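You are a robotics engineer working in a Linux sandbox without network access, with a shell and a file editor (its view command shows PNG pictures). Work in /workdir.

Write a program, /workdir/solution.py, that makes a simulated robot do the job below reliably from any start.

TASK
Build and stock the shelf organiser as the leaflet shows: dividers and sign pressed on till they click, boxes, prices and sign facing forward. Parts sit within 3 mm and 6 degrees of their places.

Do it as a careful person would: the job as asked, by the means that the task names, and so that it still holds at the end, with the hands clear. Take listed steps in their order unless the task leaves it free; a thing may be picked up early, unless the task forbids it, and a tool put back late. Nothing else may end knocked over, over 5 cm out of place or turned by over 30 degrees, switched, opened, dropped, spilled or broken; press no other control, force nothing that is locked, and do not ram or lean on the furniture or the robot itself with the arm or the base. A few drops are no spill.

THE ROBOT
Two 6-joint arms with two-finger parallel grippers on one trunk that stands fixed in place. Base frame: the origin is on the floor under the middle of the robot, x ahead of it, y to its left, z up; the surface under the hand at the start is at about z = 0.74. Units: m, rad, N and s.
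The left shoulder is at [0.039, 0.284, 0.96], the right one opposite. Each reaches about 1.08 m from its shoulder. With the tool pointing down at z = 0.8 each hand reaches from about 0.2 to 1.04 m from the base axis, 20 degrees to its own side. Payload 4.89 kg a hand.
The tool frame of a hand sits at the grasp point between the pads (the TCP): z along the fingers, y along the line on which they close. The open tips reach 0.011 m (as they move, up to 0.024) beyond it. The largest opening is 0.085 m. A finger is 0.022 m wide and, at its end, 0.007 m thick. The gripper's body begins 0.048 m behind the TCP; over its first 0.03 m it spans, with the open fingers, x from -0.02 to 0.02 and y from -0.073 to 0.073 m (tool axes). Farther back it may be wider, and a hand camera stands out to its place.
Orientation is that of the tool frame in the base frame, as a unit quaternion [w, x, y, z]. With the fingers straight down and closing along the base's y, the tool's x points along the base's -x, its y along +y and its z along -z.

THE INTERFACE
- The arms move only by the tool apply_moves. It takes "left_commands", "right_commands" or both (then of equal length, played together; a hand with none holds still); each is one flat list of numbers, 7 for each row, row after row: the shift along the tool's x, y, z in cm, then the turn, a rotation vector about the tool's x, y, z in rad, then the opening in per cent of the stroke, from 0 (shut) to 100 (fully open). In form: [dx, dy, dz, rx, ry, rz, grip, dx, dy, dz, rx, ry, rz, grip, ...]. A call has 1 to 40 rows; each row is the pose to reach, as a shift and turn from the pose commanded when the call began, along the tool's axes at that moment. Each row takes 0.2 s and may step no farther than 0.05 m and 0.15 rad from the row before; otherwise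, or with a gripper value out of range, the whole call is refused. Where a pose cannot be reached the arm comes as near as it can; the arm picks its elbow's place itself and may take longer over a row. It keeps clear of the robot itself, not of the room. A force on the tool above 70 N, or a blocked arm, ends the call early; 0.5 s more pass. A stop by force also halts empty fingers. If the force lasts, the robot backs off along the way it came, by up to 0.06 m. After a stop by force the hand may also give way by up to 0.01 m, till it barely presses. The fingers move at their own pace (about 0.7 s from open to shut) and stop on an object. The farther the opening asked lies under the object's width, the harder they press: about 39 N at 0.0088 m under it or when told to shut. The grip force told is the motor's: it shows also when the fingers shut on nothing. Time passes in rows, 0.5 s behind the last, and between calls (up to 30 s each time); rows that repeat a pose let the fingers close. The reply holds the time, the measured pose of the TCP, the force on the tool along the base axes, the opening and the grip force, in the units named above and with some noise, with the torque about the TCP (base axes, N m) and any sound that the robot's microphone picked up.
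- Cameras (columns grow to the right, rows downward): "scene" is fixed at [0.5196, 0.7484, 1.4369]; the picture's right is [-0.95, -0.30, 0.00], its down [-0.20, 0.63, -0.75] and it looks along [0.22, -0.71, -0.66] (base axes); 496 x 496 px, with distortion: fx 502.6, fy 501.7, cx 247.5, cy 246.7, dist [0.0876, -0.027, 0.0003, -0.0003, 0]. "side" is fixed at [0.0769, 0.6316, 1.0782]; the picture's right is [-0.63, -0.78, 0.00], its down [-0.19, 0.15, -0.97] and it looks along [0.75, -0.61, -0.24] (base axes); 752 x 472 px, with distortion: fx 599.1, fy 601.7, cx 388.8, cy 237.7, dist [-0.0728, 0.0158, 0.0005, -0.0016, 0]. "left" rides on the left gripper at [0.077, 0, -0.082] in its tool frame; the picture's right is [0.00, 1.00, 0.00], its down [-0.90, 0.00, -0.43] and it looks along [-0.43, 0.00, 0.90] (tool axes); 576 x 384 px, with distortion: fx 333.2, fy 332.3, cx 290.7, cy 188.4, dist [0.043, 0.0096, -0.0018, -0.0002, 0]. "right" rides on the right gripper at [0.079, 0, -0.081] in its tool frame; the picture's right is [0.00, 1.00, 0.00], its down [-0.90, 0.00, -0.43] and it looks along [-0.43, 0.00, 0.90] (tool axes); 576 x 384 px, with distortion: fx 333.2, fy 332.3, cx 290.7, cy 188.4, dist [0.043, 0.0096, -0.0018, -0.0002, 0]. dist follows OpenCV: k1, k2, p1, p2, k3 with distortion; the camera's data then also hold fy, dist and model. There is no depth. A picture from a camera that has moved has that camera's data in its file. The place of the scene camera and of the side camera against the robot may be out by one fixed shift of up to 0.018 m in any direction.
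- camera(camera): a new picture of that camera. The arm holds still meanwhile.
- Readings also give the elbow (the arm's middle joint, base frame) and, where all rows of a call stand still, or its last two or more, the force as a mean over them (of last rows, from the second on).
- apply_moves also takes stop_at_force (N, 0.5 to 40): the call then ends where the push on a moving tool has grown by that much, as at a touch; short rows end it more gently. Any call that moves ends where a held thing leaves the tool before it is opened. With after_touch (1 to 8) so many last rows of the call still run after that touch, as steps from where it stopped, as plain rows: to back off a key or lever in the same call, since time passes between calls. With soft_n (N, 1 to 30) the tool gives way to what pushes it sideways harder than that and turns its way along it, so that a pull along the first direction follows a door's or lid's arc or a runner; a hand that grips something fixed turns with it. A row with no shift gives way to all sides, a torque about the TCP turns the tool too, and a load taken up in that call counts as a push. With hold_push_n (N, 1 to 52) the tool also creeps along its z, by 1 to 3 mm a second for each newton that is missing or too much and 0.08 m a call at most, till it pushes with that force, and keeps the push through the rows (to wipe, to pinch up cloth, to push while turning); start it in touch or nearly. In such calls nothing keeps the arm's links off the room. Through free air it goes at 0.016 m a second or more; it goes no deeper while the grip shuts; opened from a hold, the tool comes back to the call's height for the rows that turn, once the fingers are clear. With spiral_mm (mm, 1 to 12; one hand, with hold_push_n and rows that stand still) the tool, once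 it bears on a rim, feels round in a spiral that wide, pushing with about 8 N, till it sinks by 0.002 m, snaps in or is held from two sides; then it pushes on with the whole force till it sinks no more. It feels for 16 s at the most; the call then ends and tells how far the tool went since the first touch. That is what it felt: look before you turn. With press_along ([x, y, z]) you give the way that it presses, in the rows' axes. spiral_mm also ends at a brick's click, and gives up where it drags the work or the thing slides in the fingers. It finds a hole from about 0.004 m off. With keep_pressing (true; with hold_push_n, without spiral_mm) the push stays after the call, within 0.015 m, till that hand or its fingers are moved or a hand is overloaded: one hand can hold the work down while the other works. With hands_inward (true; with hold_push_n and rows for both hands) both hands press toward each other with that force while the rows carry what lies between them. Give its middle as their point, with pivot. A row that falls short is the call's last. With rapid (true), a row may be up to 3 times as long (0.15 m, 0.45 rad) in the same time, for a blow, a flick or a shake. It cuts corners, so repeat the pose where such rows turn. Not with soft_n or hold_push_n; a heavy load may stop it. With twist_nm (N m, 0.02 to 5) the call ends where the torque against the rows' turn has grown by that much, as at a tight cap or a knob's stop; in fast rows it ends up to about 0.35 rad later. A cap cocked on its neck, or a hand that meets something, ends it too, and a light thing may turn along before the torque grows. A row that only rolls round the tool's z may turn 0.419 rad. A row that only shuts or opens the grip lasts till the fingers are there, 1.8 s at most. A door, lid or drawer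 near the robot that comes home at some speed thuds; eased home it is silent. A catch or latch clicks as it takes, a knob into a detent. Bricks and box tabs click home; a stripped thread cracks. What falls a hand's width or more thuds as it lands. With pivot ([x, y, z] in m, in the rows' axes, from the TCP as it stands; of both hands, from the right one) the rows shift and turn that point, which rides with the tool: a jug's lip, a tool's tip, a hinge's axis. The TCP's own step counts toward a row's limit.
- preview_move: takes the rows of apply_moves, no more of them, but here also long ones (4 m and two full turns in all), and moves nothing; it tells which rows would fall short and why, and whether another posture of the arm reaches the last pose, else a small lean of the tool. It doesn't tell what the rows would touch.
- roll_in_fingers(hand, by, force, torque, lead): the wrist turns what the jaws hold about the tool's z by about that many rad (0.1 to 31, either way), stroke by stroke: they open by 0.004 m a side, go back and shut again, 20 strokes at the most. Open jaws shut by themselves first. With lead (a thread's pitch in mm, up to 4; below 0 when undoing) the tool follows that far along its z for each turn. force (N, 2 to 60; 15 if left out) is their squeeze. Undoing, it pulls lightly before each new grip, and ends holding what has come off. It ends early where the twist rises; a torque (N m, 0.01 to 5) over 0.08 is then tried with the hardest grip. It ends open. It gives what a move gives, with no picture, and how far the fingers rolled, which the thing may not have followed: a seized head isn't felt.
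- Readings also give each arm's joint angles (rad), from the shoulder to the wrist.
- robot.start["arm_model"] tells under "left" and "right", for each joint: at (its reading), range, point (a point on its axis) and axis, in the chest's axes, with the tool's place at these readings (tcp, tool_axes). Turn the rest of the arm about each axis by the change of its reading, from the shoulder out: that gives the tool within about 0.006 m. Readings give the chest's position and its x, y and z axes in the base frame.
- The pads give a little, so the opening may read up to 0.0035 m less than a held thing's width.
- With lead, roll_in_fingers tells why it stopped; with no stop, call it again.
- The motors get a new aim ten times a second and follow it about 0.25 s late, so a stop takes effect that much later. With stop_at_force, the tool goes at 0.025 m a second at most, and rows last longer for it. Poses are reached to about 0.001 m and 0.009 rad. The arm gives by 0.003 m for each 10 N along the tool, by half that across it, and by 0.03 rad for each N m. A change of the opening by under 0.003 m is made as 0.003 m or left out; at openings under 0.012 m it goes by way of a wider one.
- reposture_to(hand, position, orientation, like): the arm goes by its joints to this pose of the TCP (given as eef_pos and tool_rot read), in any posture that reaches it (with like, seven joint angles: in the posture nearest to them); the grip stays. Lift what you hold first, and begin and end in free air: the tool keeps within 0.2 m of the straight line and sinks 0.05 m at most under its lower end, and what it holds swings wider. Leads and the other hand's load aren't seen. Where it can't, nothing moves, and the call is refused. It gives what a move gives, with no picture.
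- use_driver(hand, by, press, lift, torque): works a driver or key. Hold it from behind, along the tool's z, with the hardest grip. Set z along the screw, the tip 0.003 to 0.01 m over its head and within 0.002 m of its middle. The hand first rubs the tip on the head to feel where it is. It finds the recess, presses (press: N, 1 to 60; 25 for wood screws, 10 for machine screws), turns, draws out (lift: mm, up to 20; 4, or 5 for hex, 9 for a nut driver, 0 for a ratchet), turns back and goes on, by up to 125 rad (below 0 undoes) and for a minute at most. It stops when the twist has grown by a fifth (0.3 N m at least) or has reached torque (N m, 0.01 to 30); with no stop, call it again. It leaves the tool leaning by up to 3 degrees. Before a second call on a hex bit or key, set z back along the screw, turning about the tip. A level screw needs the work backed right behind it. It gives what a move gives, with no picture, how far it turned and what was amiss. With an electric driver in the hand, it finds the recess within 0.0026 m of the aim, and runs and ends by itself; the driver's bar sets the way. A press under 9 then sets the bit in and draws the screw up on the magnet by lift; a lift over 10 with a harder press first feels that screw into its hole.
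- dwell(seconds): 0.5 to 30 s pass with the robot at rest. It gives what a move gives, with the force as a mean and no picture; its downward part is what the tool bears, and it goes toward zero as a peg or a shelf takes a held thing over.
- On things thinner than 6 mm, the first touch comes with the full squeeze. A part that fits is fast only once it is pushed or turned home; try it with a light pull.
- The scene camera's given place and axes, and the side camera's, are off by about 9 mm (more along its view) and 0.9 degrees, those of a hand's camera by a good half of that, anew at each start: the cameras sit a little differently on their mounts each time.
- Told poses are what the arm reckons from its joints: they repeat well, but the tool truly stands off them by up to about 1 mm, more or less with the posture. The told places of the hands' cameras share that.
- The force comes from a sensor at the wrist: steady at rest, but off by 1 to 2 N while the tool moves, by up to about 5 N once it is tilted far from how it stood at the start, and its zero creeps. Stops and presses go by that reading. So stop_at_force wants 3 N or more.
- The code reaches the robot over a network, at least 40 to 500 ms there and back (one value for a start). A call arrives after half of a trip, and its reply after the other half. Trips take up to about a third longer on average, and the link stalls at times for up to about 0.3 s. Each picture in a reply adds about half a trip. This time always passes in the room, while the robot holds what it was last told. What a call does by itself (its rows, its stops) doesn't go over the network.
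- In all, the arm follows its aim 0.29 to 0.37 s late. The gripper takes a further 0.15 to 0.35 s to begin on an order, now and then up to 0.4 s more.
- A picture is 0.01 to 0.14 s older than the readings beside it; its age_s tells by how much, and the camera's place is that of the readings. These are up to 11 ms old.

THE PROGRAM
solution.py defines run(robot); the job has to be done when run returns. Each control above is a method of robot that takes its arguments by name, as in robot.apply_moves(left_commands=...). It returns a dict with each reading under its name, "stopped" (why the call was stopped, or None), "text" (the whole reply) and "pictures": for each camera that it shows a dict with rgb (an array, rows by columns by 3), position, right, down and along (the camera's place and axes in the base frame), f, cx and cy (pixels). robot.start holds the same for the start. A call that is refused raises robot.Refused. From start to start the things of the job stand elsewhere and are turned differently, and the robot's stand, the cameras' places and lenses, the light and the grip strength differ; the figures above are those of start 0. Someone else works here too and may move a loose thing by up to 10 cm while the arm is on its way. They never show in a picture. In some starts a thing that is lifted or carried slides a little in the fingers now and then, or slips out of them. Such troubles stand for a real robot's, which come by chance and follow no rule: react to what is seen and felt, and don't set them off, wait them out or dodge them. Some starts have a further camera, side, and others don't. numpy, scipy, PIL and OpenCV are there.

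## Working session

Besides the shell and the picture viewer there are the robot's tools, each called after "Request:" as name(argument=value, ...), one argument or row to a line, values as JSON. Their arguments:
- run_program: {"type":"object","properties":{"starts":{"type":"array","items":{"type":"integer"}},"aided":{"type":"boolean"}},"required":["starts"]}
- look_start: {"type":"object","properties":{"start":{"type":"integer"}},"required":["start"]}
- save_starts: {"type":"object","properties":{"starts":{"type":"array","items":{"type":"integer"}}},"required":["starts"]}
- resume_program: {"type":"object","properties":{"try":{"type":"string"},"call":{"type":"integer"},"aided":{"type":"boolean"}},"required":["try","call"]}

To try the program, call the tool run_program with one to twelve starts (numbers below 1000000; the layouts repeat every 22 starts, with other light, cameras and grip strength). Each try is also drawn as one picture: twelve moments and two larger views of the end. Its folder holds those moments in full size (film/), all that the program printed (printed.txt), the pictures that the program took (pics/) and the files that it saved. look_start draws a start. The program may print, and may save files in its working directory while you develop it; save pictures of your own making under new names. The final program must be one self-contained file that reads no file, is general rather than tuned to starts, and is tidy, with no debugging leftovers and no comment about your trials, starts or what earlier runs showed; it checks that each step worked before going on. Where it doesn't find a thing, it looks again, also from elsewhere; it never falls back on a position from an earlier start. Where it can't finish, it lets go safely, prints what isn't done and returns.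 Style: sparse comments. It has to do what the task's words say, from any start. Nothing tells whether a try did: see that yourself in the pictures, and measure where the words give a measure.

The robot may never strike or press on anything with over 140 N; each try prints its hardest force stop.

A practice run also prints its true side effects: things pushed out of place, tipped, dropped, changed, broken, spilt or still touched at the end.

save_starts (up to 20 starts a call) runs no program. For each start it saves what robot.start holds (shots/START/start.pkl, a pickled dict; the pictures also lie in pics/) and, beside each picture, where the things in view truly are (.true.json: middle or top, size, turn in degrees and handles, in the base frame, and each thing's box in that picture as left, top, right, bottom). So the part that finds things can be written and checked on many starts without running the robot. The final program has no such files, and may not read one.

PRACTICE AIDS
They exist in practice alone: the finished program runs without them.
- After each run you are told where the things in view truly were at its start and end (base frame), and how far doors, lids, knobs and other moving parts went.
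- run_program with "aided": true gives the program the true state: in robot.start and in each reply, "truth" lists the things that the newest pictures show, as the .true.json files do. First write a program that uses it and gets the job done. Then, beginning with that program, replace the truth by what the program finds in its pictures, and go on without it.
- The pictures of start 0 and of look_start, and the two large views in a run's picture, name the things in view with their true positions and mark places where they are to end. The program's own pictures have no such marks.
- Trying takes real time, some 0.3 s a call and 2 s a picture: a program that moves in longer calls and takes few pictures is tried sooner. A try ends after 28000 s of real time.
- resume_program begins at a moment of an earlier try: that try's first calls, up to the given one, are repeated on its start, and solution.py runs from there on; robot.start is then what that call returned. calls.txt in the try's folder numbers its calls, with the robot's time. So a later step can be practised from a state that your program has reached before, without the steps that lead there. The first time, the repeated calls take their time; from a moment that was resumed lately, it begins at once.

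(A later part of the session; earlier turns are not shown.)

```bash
            cover = self.others()
            for _ in range(3):
                views += filter(None, [self.look(target, lambda eye: (eye[2] > TABLE + 0.24) * (eye[2] - TABLE)
                                                 * (1.2 - cover.hides(target[None] + 0.01 * Z, eye)[0]), views)])
            self.audit(views)
            score, guess = self.locate(part, views, target)
            note("found", guess, views, target, score)
            if score > SURE or score > PLAUSIBLE and (len(views) > 3 or offset):
                self.put(part, guess.pose)
                self.face(part, views)
                return
            target = guess.middle if score > 0.4 else target
        raise Trouble(f"the {part} is not to be found")

    def locate(self, part, views, target):
        """The likeliest pose of a part near the target, with its score."""
        shape, others = part.shape, self.others()
        found = search(part, views, others, self.table, (target[:2] - 0.2, target[:2] + 0.2), shape.rests)
        for pose in self.haunts(part):
            guess = part.at(pose)
            fit(guess, views, others, np.r_[3 * MM, 3 * MM, 0 if shape in (BASE, RACK) else 3 * MM, 0, 0, rad(3)])
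            found.append((likeness(guess, views, others), guess))
        if shape not in (BASE, RACK, LEAFLET):
            score, guess = trace(part, views, [other for other in self.parts if other.pose is not None], target)
            found.append((score - 0.03, guess and self.laid(guess, score, views)))
        score, guess = max(found + [(0, None)], key=lambda entry: entry[0])
        if guess and part.last is not None and shape is RACK:
            guess.pose = min((guess.pose @ flip for flip in shape.alike), key=lambda pose: apart(pose, part.last)[1])
        elif guess and part.taken_at is not None and shape in STOPS and guess.pose[2, 2] < 0.7:
            guess.pose = min((guess.pose @ flip for flip in shape.alike), key=lambda pose: norm(pose[:3, 3] - part.taken_at)
                             - 0.1 * pose[2, 2] - 0.001 * pose[2, 1])
        return score, guess

    def haunts(self, part):
        """The poses in which a missing part is worth trying first."""
        poses = [] if part.last is None else [part.last]
        if part.shape in STOPS:
            poses += [rack.pose @ slot for rack in self.all(RACK) if rack.pose is not None for slot in SLOTS]
        return poses + [self.base.pose @ step.place for step in STEPS if step.shape is part.shape and self.base.pose is not None]

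    def laid(self, part, score, views):
        """The part lying level on what is beneath it, if the views bear that out; else as it is."""
        shape, others = part.shape, self.others()
        pose, rest = max(itertools.product([part.pose @ flip for flip in shape.alike], shape.rests),
                         key=lambda pair: pair[0][2, :3] @ pair[1][2, :3])
        tilt = np.cross(pose[:3, :3] @ rest[2, :3], Z)
        level = part.at(shift(part.middle) @ frame(turn(tilt)) @ shift(-part.middle) @ pose)
        lifts = np.array([shift(0, 0, height * MM) for height in np.arange(-5, 5, 0.25)])
        free = gaps(level.solid, lifts, self.obstacles()) > 0
        if pose[2, :3] @ rest[2, :3] > 0.98 and free.any() and not free[0]:
            level.pose = lifts[free.argmax()] @ level.pose
            fit(level, views, others, sliding(2, 2))
            if likeness(level, views, others) > score - 0.06:
                return level
        return part.at(pose)

    def anchor(self, view, near, hands=NOTHING):
        """The base's pose by this picture, if it shows it well enough near the point; else None."""
        rigid = [part for part in self.riders(self.base) if part.shape is DIVIDER]
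        others = Solid.join([self.others(self.base, *rigid), hands])
        base, *riders = [part.at(part.pose) for part in [self.base, *rigid]]
        fit(base, [view], others, np.array([6 * MM, 6 * MM, 1.5 * MM, 0, 0, rad(1.5)]), shift(near), riders)
        agreement, doubt = support(base, [view], others, riders), vagueness([base, *riders], view, others, shift(near))
        note("base", base, view, self.base.pose, None, agreement, doubt / MM, (base.pose @ inv(self.base.pose) @ shift(near))[:3, 3] / MM - near / MM)
        return base.pose if agreement > 0.6 and doubt < MM else None

    def anchored(self, views, near, arm=None):
        """The views that show the base, each set right by it; the arm's own view moves the base instead."""
        good = []
        for view in filter(None, views):
            pose = self.anchor(view, near, NOTHING if arm in (None, view.arm) else body(arm.side, arm.pose, arm.gap))
            if pose is not None:
                if view.arm is arm:
                    self.put(self.base, pose)
                view.told = self.base.pose @ inv(pose) @ view.told
                good.append(view)
        return good
''')
    f.rep("best = None if part.last is None else part.at(part.last).middle, [], (0, None)","= None if part.last is None else part.at(part.last).middle, []".replace("= None","XX")) if 0 else None
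    f.rep("target, views, best = None if part.last is None else part.at(part.last).middle, [], (0, None)","target, views = None if part.last is None else part.at(part.last).middle, []")
    f.rep("STOPS = (BACK_STOP, FRONT_STOP)\n","")
with F('src/a_core.py') as f: f.rep("from functools","from contextlib import suppress\nfrom functools")
with F('src/b_shapes.py') as f:
    f.rep('''

class Part:''','''STOPS, CLICKING, MOVABLE = (BACK_STOP, FRONT_STOP), (DIVIDER, SIGN), (DIVIDER, CLIP, BOX, SIGN)


class Step:
    """One step of the leaflet: a part's place on the base, and the point above from which it goes there."""

    def __init__(self, shape, colour, place, rise, yaw=0):
        self.shape, self.colour = shape, colour
        self.place, self.rise = shift(np.array(place) * MM) @ spin(Z, yaw), np.array(rise) * MM


STEPS = ([Step(DIVIDER, WHITE, (x, -18, DECK), (0, 0, 18), 90) for x in DIVIDER_X]
         + [Step(BACK_STOP, DARK, (x, 38, DECK), (0, 0, 58)) for x in LANES.values()]
         + [Step(FRONT_STOP, CLEAR, (x, -74, DECK), (0, 0, 58)) for x in LANES.values()]
         + [Step(CLIP, colour, (x, -74, 50), (0, 0, 36)) for colour, x in LANES.items()]
         + [Step(BOX, colour, (x, 9, DECK), (0, -10, 58)) for colour, x in LANES.items()]
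         + [Step(BOX, colour, (x, -40.5, DECK), (0, -10, 86)) for colour, x in LANES.items()]
         + [Step(SIGN, DARK | RED, (0, 72, DECK), (0, 8, 18))])


class Part:''')
E
cat > src/f_job.py <<'E'


# ---------------------------------------------------------------- handling parts

class Handler(Scene):
    def station_of(self, part):
        """Where the part is, and how far it has to rise to come free."""
        heights = np.array([15, 26, 40, 60, 90]) * MM
        free = gaps(part.solid, np.array([shift(0, 0, height) for height in heights]), self.others(part), 3 * MM)
        return Station(part.pose, heights[np.round(free, 3).argmax()] * Z)

    def confirm(self, part, view):
        """Fits a resting part to the picture, or forgets it if it is not there."""
        seen, others = part.at(part.pose), self.others(part)
        if part.shape in STOPS and abs(part.pose[2, 2]) > 0.99:
            fit(seen, [view], others, np.r_[1.5 * MM, 2 * MM, 0, rad(3), 0, rad(1)], pivot=part.pose)
        else:
            fit(seen, [view], others, sliding(6, 5))
        score = support(seen, [view], others) * (part.shape in STOPS or min(1, hue(seen, [view], others) / 0.12))
        note("seen", seen, view, part.pose, None, part, score)
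        if score < 0.45:
            for missing in filter(None, (part.carrier, part)):
                missing.forget()
            raise Trouble(f"the {part} is not where it was")
        self.put(part, seen.pose)

    def close_on(self, arm, part, grasp):
        backed = grasp.pose @ shift(0, 0, -grasp.back)
        self.travel(arm, part.pose @ backed)
        arm.grip(grasp.opening)
        self.confirm(part, self.snap(arm))
        tool = part.pose @ grasp.pose
        arm.slide(tool @ shift(0, 0, 0.015 - grasp.back))
        struck = arm.slide(tool, rest=1, stop_at_force=6)
        if not struck:
            arm.grip(grasp.width - 4 * MM if part.shape is BOX else 0)
            note("grip", arm.gap, grasp.width)
        if struck or abs(arm.gap - grasp.width) > 2.5 * MM:
            self.release(arm, grasp)
            part.forget()
            raise Trouble(f"the fingers {'struck' if struck else 'missed'} the {part}")

    def take(self, arm, part, grasp):
        self.close_on(arm, part, grasp)
        arm.held, arm.hold, arm.grasp, arm.source = part, inv(grasp.pose), grasp, self.station_of(part)
        part.carrier, part.taken_at = None, part.pose[:3, 3]
        arm.slide(shift(arm.source.rise) @ arm.aim, step=0.008)

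    def release(self, arm, grasp):
        arm.held = None
        arm.grip(grasp.opening)
        arm.slide(arm.aim @ shift(0, 0, -grasp.back), rest=1)

    def side_view(self, arm, tools):
        """The other hand's picture of the held part, from about the line on which the fingers close."""
        part, hands = arm.held, body(arm.side, arm.pose, arm.gap)
        points = apply(part.pose, part.shape.hull.grown(MM).corners()[0])
        others = Solid.join([self.others(part), hands])
        target = (part.middle + np.r_[part.middle[:2], TABLE]) / 2

        def merit(eye):
            sight = eye - part.middle
            square = (sight @ arm.pose[:3, 1] / norm(sight)) ** 2
            return (1 - others.hides(points, eye).mean()) ** 2 * (0.1 + square) / max(norm(sight), 4 * part.shape.radius)

        reserved = Solid.join([body(arm.side, tool, STROKE).grown(0.03) for tool in tools])
        return self.look(target, merit, busy=arm, reserved=reserved)

    def inspect_hold(self, arm, views):
        """Finds how the part sits in the fingers; it may have slid or swung about the pads."""
        part = arm.held
        others = Solid.join([self.others(part), hand(arm.gap).at(arm.pose)])
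        pads = arm.pose @ shift(0, 0, fingertip(arm.gap) - 0.01)
        score = 0.3
        for mm, degrees in ((2, 1), (6, 6), (15, 20)):
            if score > 0.8:
                break
            guess = part.at(arm.pose @ arm.hold)
            fit(guess, views, others, np.r_[mm * MM, 2 * MM, mm * MM, rad([0.5, degrees, 0.5])], pads)
            rival = support(guess, views, others)
            note("hold", guess, views, arm.pose @ arm.hold, arm.pose, part, rival)
            if rival > score + 0.06:
                score, part.pose = rival, guess.pose
        arm.hold = inv(arm.pose) @ part.pose
        return score

    def set_down(self, arm, station):
        part = arm.held
        self.travel(arm, shift(station.rise) @ station.pose @ inv(arm.hold))
        self.inspect_hold(arm, [self.snap(arm)])
        tool = station.pose @ inv(arm.hold)
        arm.slide(shift(station.rise) @ tool)
        stopped = arm.slide(shift(0, 0, -8 * MM) @ tool, step=0.003, rest=1, stop_at_force=4)
        note("down", stopped, (arm.pose - tool)[:3, 3] / MM)
        self.release(arm, arm.grasp)
        part.pose = station.pose
        view = self.snap(arm)
        self.confirm(part, view)
        if part.unsure:
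            self.face(part, [view])

    def align(self, arm, place):
        """Measures the held part against the base with both cameras."""
        goal = self.base.pose @ place
        tool = goal @ inv(arm.hold)
        views = [self.snap(arm), self.side_view(arm, [arm.pose, tool, tool @ shift(0, 0, -arm.grasp.back)])]
        views = self.anchored(views, goal[:3, 3], arm)
        if not views:
            self.base.forget()
            raise Trouble("the base is not where it was")
        if self.inspect_hold(arm, views) < 0.4:
            raise Trouble(f"the {arm.held} cannot be made out in the fingers")

    def lower(self, arm, tool, rise):
        """Lowers the held part from above its place till it touches; tells how much is missing."""
        above = shift(0, 0, rise[2]) @ tool
        arm.slide(above, step=0.004, rest=1)
        arm.settle(above)
        stopped = arm.slide(shift(0, 0, -rise[2] - 3 * MM) @ arm.aim, step=0.004, rest=1, stop_at_force=6)
        note("lower", stopped, (arm.pose - tool)[:3, 3] / MM)
        return arm.pose[2, 3] - tool[2, 3]

    def click(self, arm):
        """Presses the held part ever harder; tells whether it clicked."""
        for force in (25, 40, 52):
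            if "snap" not in arm.heard:
                arm.press(force)
                note("press", force, arm.heard)
        arm.slide(shift(0, 0, 0.7 * MM) @ arm.pose)
        return "snap" in arm.heard

    def mount(self, arm, station, step):
        part, place = arm.held, inv(self.base.pose) @ station.pose
        self.travel(arm, shift(station.rise) @ station.pose @ inv(arm.hold))
        for attempt in range(3):
            self.align(arm, place)
            tool = self.base.pose @ place @ inv(arm.hold)
            arm.heard = ""
            missing = self.lower(arm, tool, station.rise)
            if missing > 4.5 * MM and attempt and part.shape is not BOX:
                stopped = arm.press(8, spiral_mm=3)
                missing = arm.pose[2, 3] - tool[2, 3]
                note("spiral", stopped, (arm.pose - tool)[:3, 3] / MM)
            self.loosened |= "pop" in arm.heard
            if missing < 6 * MM and self.click(arm) if part.shape in CLICKING else missing < 4.5 * MM:
                break
            arm.slide(shift(0, 0, tool[2, 3] + station.rise[2] - arm.pose[2, 3]) @ arm.pose, step=0.006, rest=1)
        else:
            raise Trouble(f"the {part} does not go home")
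        part.carrier, part.place, part.pose = self.base, step.place, self.base.pose @ step.place
        self.release(arm, arm.grasp)
        if part.shape not in CLICKING:
            self.check(part, self.anchored([self.snap(arm), self.snap(self.partner(arm))], part.middle, arm), station.drop)

    def check(self, part, views, drop=0.0):
        """Measures a mounted part against its place; one that is off counts as loose again."""
        others = self.others(part)

        def merit(eye):
            return (1 - others.hides(apply(part.pose, part.shape.edges[::7]), eye).mean()) ** 2 / norm(eye - part.middle)

        for again in range(4):
            seen = part.at(shift(0, 0, drop / 2) @ part.pose)
            fit(seen, views, others, np.r_[4 * MM, 4 * MM, 4 * MM + drop / 2, 0, 0, rad(3)])
            score, offset = support(seen, views, others), inv(part.pose) @ seen.pose
            note("done", seen, views, part.pose, None, part, score)
            slack = (2.5 if part.shape in STOPS else min(1.6 + 0.4 * part.corrections, 2.8)) * MM
            good = norm(offset[:2, 3]) < slack and abs(offset[2, 3]) < 2.8 * MM and abs(offset[1, 0]) < rad(4)
            if score > 0.5 and len(views) > (1 if good else 2) or again == 3:
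                break
            views = views + self.anchored([self.look(part.middle, merit, views)], part.middle)
        if score < 0.4:
            part.forget()
        elif not good:
            part.carrier, part.pose, part.corrections = None, seen.pose, part.corrections + 1
        if part.carrier is None:
            raise Trouble(f"the {part} is not in its place")

    def drag(self, part):
        """Draws a part that no grasp suits toward free space, with the shut fingers on its top."""
        others, skin = self.others(part), apply(part.pose, part.shape.skin)
        spot = skin[np.argmax(skin[:, 2] - 2 * norm((skin - part.middle)[:, :2], axis=1))]
        touches = [Grasp(inv(part.pose) @ shift(spot) @ spin(Y, -lean) @ spin(Z, yaw) @ DOWN @ shift(0, 0, -fingertip(0) - lean * MM / 5),
                         0, 0, 0.04, lean / 30, False) for lean in (0, 20, 40) for yaw in range(-90, 91, 30)]
        options = []
        for length, heading in itertools.product((0.02, 0.04, 0.07, 0.1), rad(np.arange(0, 360, 20))):
            vector = length * turn(heading * Z)[:, 0]
            free = gaps(part.solid, np.array([shift(f * vector + 3 * MM * Z) for f in np.linspace(0, 1, 9)]), others, 0.04)
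            if free.min() > min(free[0], 0) - MM and self.table.grown(-0.05 * (X + Y)).distance(
                    np.r_[(part.middle + vector)[:2], TABLE][None]) == 0:
                options.append((free[-1] - 0.1 * (length + vector[0]) + self.chance.uniform(0, 0.008), vector))
        for _, vector in sorted(options, key=lambda option: -option[0]):
            for side, touch in self.sliding_grasps(part, touches, vector, self.obstacles(part))[:1]:
                arm, tool = self.arms[side], part.pose @ touch.pose
                self.travel(arm, tool @ shift(0, 0, -touch.back))
                arm.grip(0)
                arm.slide(shift(0, 0, 0.012) @ tool)
                part.forget()
                if arm.slide(shift(0, 0, -0.008) @ tool, step=0.003, rest=1, stop_at_force=3):
                    arm.slide(shift(vector) @ arm.aim, step=0.004, hold_push_n=5, press_along=(-tool[2, :3]).tolist())
                    part.last = shift(vector) @ part.last
                note("drag", vector / MM, (arm.pose - tool)[:3, 3] / MM)
                arm.slide(shift(0, 0, 0.04) @ arm.pose)
                return True
        return False

    def sliding_grasps(self, part, grasps, vector, fixed):
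        """The hands and grasps that can slide the part along the vector, the easiest first."""
        stations = [Station(shift(f * vector) @ part.pose, 0 * Z) for f in (0, 0.5, 1)]
        found = [(cost + grasp.cost, side, grasp) for side in SIDES if grasps
                 for grasp, cost in zip(grasps, station_costs(side, grasps, stations).max(1)) if np.isfinite(cost)]
        return [(side, grasp) for _, side, grasp in sorted(found, key=lambda entry: entry[0])
                if min(leeway(side, grasp, station, fixed) for station in stations) > 4 * MM]


# ---------------------------------------------------------------- the job

def goals(step, base):
    return [Station(base @ step.place @ alike, base[:3, :3] @ step.rise) for alike in step.shape.alike]


class Job(Handler):
    def loose(self, *shapes):
        return [part for part in self.all(*shapes) if part.carrier is not self.base and part.pose is not None]

    def pending(self):
        return [step for step in STEPS if not any(part.place is step.place for part in self.riders(self.base))]

    def difficulty(self, shifts):
        """The strain of each step for each shift of the base."""
        rows, built = [], [self.base.solid]
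        for step in STEPS:
            pose, steepest = self.base.pose @ step.place, np.cos(rad(50 if step.shape is SIGN else 35))
            grasps = [grasp for grasp in GRASPS[step.shape] if grasp.fitting and -grasp.pose[2, 2] > steepest and gaps(
                hand(grasp.opening), approach(pose @ grasp.pose, grasp), Solid.join(built)).min() > 2 * MM]
            stations = [goal for vector in shifts for goal in goals(step, shift(vector + 0.012 * X) @ self.base.pose)[:2]]
            parts = [part for part in self.loose(step.shape) if part.colour == step.colour]
            costs = []
            for side in SIDES:
                cost = station_costs(side, grasps, stations) + np.array([[grasp.cost] for grasp in grasps])
                if step.shape in STOPS:
                    cost[[not all(self.can_take(side, grasp, part) for part in parts) for grasp in grasps]] = np.inf
                elif step.shape is DIVIDER and not any(part.middle[1] * (1 if side == "left" else -1) > 0 for part in parts):
                    cost += 2
                costs.append(cost.reshape(len(grasps), len(shifts), -1).min((0, 2)))
            rows.append(np.min(costs, 0))
            built.append(step.shape.solid.at(pose))
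        return np.array(rows)

    def can_take(self, side, grasp, part):
        station = self.station_of(part)
        return (np.isfinite(station_costs(side, [grasp], [station])[0, 0])
                and leeway(side, grasp, station, self.obstacles(part, *self.loose(*MOVABLE))) > 2 * MM)

    def pull_grasps(self, vector, fixed):
        """The ways to draw the base along by a stud that lies in line with its middle, the easiest first."""
        way, grasps = self.base.pose[:3, :3].T @ vector / norm(vector), []
        for grasp in GRASPS[BASE]:
            stud = apply(grasp.pose, fingertip(grasp.width) * Z)
            lever = abs(np.cross(stud, way)[2])
            if lever < 0.025 and stud @ way > 0:
                grasps.append(grasp._replace(cost=grasp.cost + 40 * lever))
        return self.sliding_grasps(self.base, grasps, vector, fixed)

    def bring_base(self):
        """Slides the base nearer if some of the places lie beyond easy reach; tells whether it did."""
        shifts = np.array([(0, 0, 0)] + [(x, y, 0) for x in np.arange(-0.2, 0.001, 0.02)
                                         for y in np.arange(-0.2, 0.201, 0.02) if np.hypot(x, y) > 0.015])
        strains = np.minimum(self.difficulty(shifts), 30)
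        costs = strains.sum(0) / 4 + 2 * np.maximum(strains.max(0), 2.2) + 10 * norm(shifts, axis=1)
        note("difficulty", strains[:, 0])
        if strains[:, 0].max() < 3.2:
            return False
        movable, options = self.loose(*MOVABLE), []
        fixed = self.others(self.base, *movable)
        for vector, cost in zip(shifts[1:], costs[1:]):
            path = np.array([shift(f * vector) @ self.base.pose for f in np.linspace(0.15, 1, 7)])
            corners = self.table.local(apply(path[-1], BASE.vertices))[0]
            if cost < costs[0] - 1 and (abs(corners) < self.table.half[0] + 0.01)[:, :2].all() \
                    and gaps(BASE.solid, path, fixed).min() > 8 * MM:
                blockers = [part for part in movable if gaps(BASE.solid, path, part.solid).min() < 8 * MM]
                options.append((cost + 1.2 * len(blockers), vector, path, blockers))
        for _, vector, path, blockers in sorted(options, key=lambda option: option[0]):
            for side, grasp in self.pull_grasps(vector, self.obstacles(self.base, *blockers))[:1]:
                note("pull", vector * 1000, [str(part) for part in blockers], side)
                reserved = Solid.join([BASE.solid.at(pose) for pose in path])
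                if all(self.clear_away(part, reserved) for part in blockers):
                    self.pull(self.arms[side], grasp, vector)
                    return True
        return False

    def pull(self, arm, grasp, vector):
        self.close_on(arm, self.base, grasp)
        start = arm.pose
        stopped = arm.slide(shift(vector) @ arm.aim, step=0.008, rest=1)
        note("pulled", stopped, (arm.pose - start)[:3, 3] / MM)
        self.put(self.base, shift(*(arm.pose - start)[:2, 3], 0) @ self.base.pose)
        self.base.forget()
        self.release(arm, grasp)

    def route_for(self, part, ends, final, ignored=()):
        spots = free_spots(part, self.table, self.others(part)) if final and part.carrier is None else []
        return ends and plan(part.shape, self.station_of(part), spots, ends, self.obstacles(part, *ignored), final, self.shunned)

    def make_room(self, part, ends, final, depth):
        """Clears away a part that keeps the hand from this one; tells whether it did."""
        movable = [other for other in self.loose(*MOVABLE) if other is not part]
        for ignored in [[other] for other in movable if norm(other.middle - part.middle) < 0.3] + [movable]:
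            legs = self.route_for(part, ends, final, ignored) or []
            stations = [self.station_of(part)] + [leg.station for leg in legs]
            uses = [(leg.side, leg.grasp, station) for k, leg in enumerate(legs) for station in stations[k:k + 2]]
            reserved = Solid.join([body(side, station.pose @ grasp.pose, grasp.opening) for side, grasp, station in uses])
            if any(self.clear_away(other, reserved, depth - 1) for other in ignored
                   if any(leeway(*use, other.solid) < 2 * MM for use in uses)):
                return True
        return False

    def clear_away(self, part, reserved, depth=2):
        """Puts a part elsewhere, out of the reserved space; tells whether that could be done."""
        for _ in range(4):
            spots = free_spots(part, self.table, Solid.join([self.others(part), reserved]))
            legs = self.route_for(part, spots, False)
            if legs:
                self.carry(part, legs[0])
                return True
            if not (depth and self.make_room(part, spots, False, depth)):
                break
        return False

    def fetch_far(self):
        """Brings round the parts that the built organiser would bar the hands from."""
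        built = Solid.join([step.shape.solid.at(self.base.pose @ step.place) for step in STEPS[:-1]])
        fixed = Solid.join([built, self.obstacles(*self.loose(*MOVABLE))])
        for part in self.loose(BOX, CLIP, SIGN):
            spots = free_spots(part, self.table, self.others(part), 8)
            if spots and not plan(part.shape, self.station_of(part), [], spots, fixed, False):
                self.clear_away(part, Solid.join([self.base.solid.grown(0.02), part.solid.grown(0.05)]))

    def carry(self, part, leg, step=None):
        """Takes the part to the leg's station, which is its place if the step is given."""
        arm = self.arms[leg.side]
        note("leg", part, [leg])
        self.shunned.append((leg.side, leg.grasp))
        self.take(arm, part, leg.grasp)
        self.mount(arm, leg.station, step) if step else self.set_down(arm, leg.station)
        self.shunned.pop()

    def ends_for(self, part, step):
        """The stations at which the part may be let go for the step."""
        ends, here = goals(step, self.base.pose), self.station_of(part)
        if norm(part.middle - part.at(ends[0].pose).middle) < 0.012:
            return [end._replace(rise=here.rise) for end in ends]
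        if part.shape in STOPS:
            ends += [Station(shift(0, 0, drop) @ end.pose, end.rise - drop * Z, drop) for end in ends for drop in (0.02, 0.035)]
        return ends

    def advance(self, step):
        """Brings a part one leg nearer to the step's place."""
        place = step.shape.solid.at(self.base.pose @ step.place)
        parts = sorted((part for part in self.loose(step.shape) if part.colour == step.colour),
                       key=lambda part: (part.carrier is not None, norm(part.middle - place.centre[0])))
        for part in self.loose(*MOVABLE, *STOPS):
            if part is not parts[0] and gaps(part.solid, np.array([UPRIGHT, shift(0, 0, -0.04)]), place).min() < -MM:
                if self.clear_away(part, NOTHING) or self.drag(part):
                    return
        for part in parts:
            if part.unsure and part.corrections < 3:
                part.corrections += 1
                if self.clear_away(part, part.solid.grown(0.03)):
                    return
            legs = self.route_for(part, self.ends_for(part, step), True)
            if legs:
                return self.carry(part, legs[0], step if len(legs) == 1 else None)
        if not (any(self.make_room(part, self.ends_for(part, step), True, 2) for part in parts) or self.drag(parts[0])):
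            parts[0].forget()
            raise Trouble(f"no {parts[0]} can be brought to its place")

    def press_dividers(self):
        """Presses the dividers home again after one of them has been heard to come off."""
        for part in [part for part in self.riders(self.base) if part.shape is DIVIDER]:
            grasps = [grasp for grasp in GRASPS[DIVIDER] if grasp.fitting]
            for side, grasp in self.sliding_grasps(part, grasps, 0 * Z, self.obstacles(part))[:1]:
                self.close_on(self.arms[side], part, grasp)
                self.arms[side].heard = ""
                self.click(self.arms[side])
                self.release(self.arms[side], grasp)
        self.loosened = False

    def inspect(self):
        """Checks the price clips and the boxes once more, from all round."""
        views = []
        for _ in range(4):
            views += filter(None, [self.look(self.base.middle + 0.06 * Z, lambda eye: eye[2] > TABLE + 0.3, views)])
        views = self.anchored(views, self.base.middle)
        for part in self.all(CLIP, BOX):
            self.check(part, views)

    def recover(self):
        """Empties the hands and finds what has gone missing."""
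        for arm in self.arms.values():
            if arm.held:
                self.set_down(arm, arm.source)
        for _ in self.parts:
            for part in [part for part in self.parts if part.pose is None and part.carrier is None][:1]:
                self.find(part)

    def proceed(self):
        """Does the next thing; tells whether the job is done."""
        self.recover()
        steps = self.pending()
        if not self.prepared:
            if not self.bring_base():
                self.fetch_far()
                self.prepared = True
        elif self.loosened:
            self.press_dividers()
        elif steps:
            self.advance(steps[0])
        else:
            self.inspect()
            return True
        return False

    def work(self):
        fewest, patience = np.inf, 0
        while True:
            if len(self.pending()) < fewest:
                fewest, patience, self.shunned = len(self.pending()), 30, []
            if patience <= 0:
                raise Trouble("there is no more headway")
            patience -= 1
            try:
                if self.proceed():
                    return
            except (Trouble, self.robot.Refused) as trouble:
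                print(f"{trouble}; trying again")
                patience -= 1

    def withdraw(self):
        """Lets go of what is still held, on whatever lies beneath, and takes the hands away."""
        for arm in self.arms.values():
            with suppress(Trouble, self.robot.Refused):
                if arm.held:
                    arm.slide(shift(0, 0, TABLE - arm.aim[2, 3]) @ arm.aim, step=0.004, stop_at_force=4)
                    self.release(arm, arm.grasp)
                self.lift_clear(arm)
        with suppress(Trouble, self.robot.Refused):
            self.travel(self.arms["left"], PARKED)


def run(robot):
    job = Job(robot)
    try:
        job.survey()
        job.work()
        print("The organiser is built and stocked.")
    except (Trouble, robot.Refused) as trouble:
        print(f"Stopped: {trouble}.")
        print("Not in place:", ", ".join(str(Part(step.shape, step.colour)) for step in job.pending()) or "nothing known")
    finally:
        job.withdraw()
E
python3 - <<'E'
from ed import F
with F('src/e_scene.py') as f:
    f.span("    def park(self","    def lift_clear","")
    f.rep('''        self.parts = [self.base]
''','''        self.parts = [self.base]
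        self.shunned, self.prepared, self.loosened = [], False, False
        self.chance = np.random.default_rng(0)
''')
E
```

```text
(no output)
```

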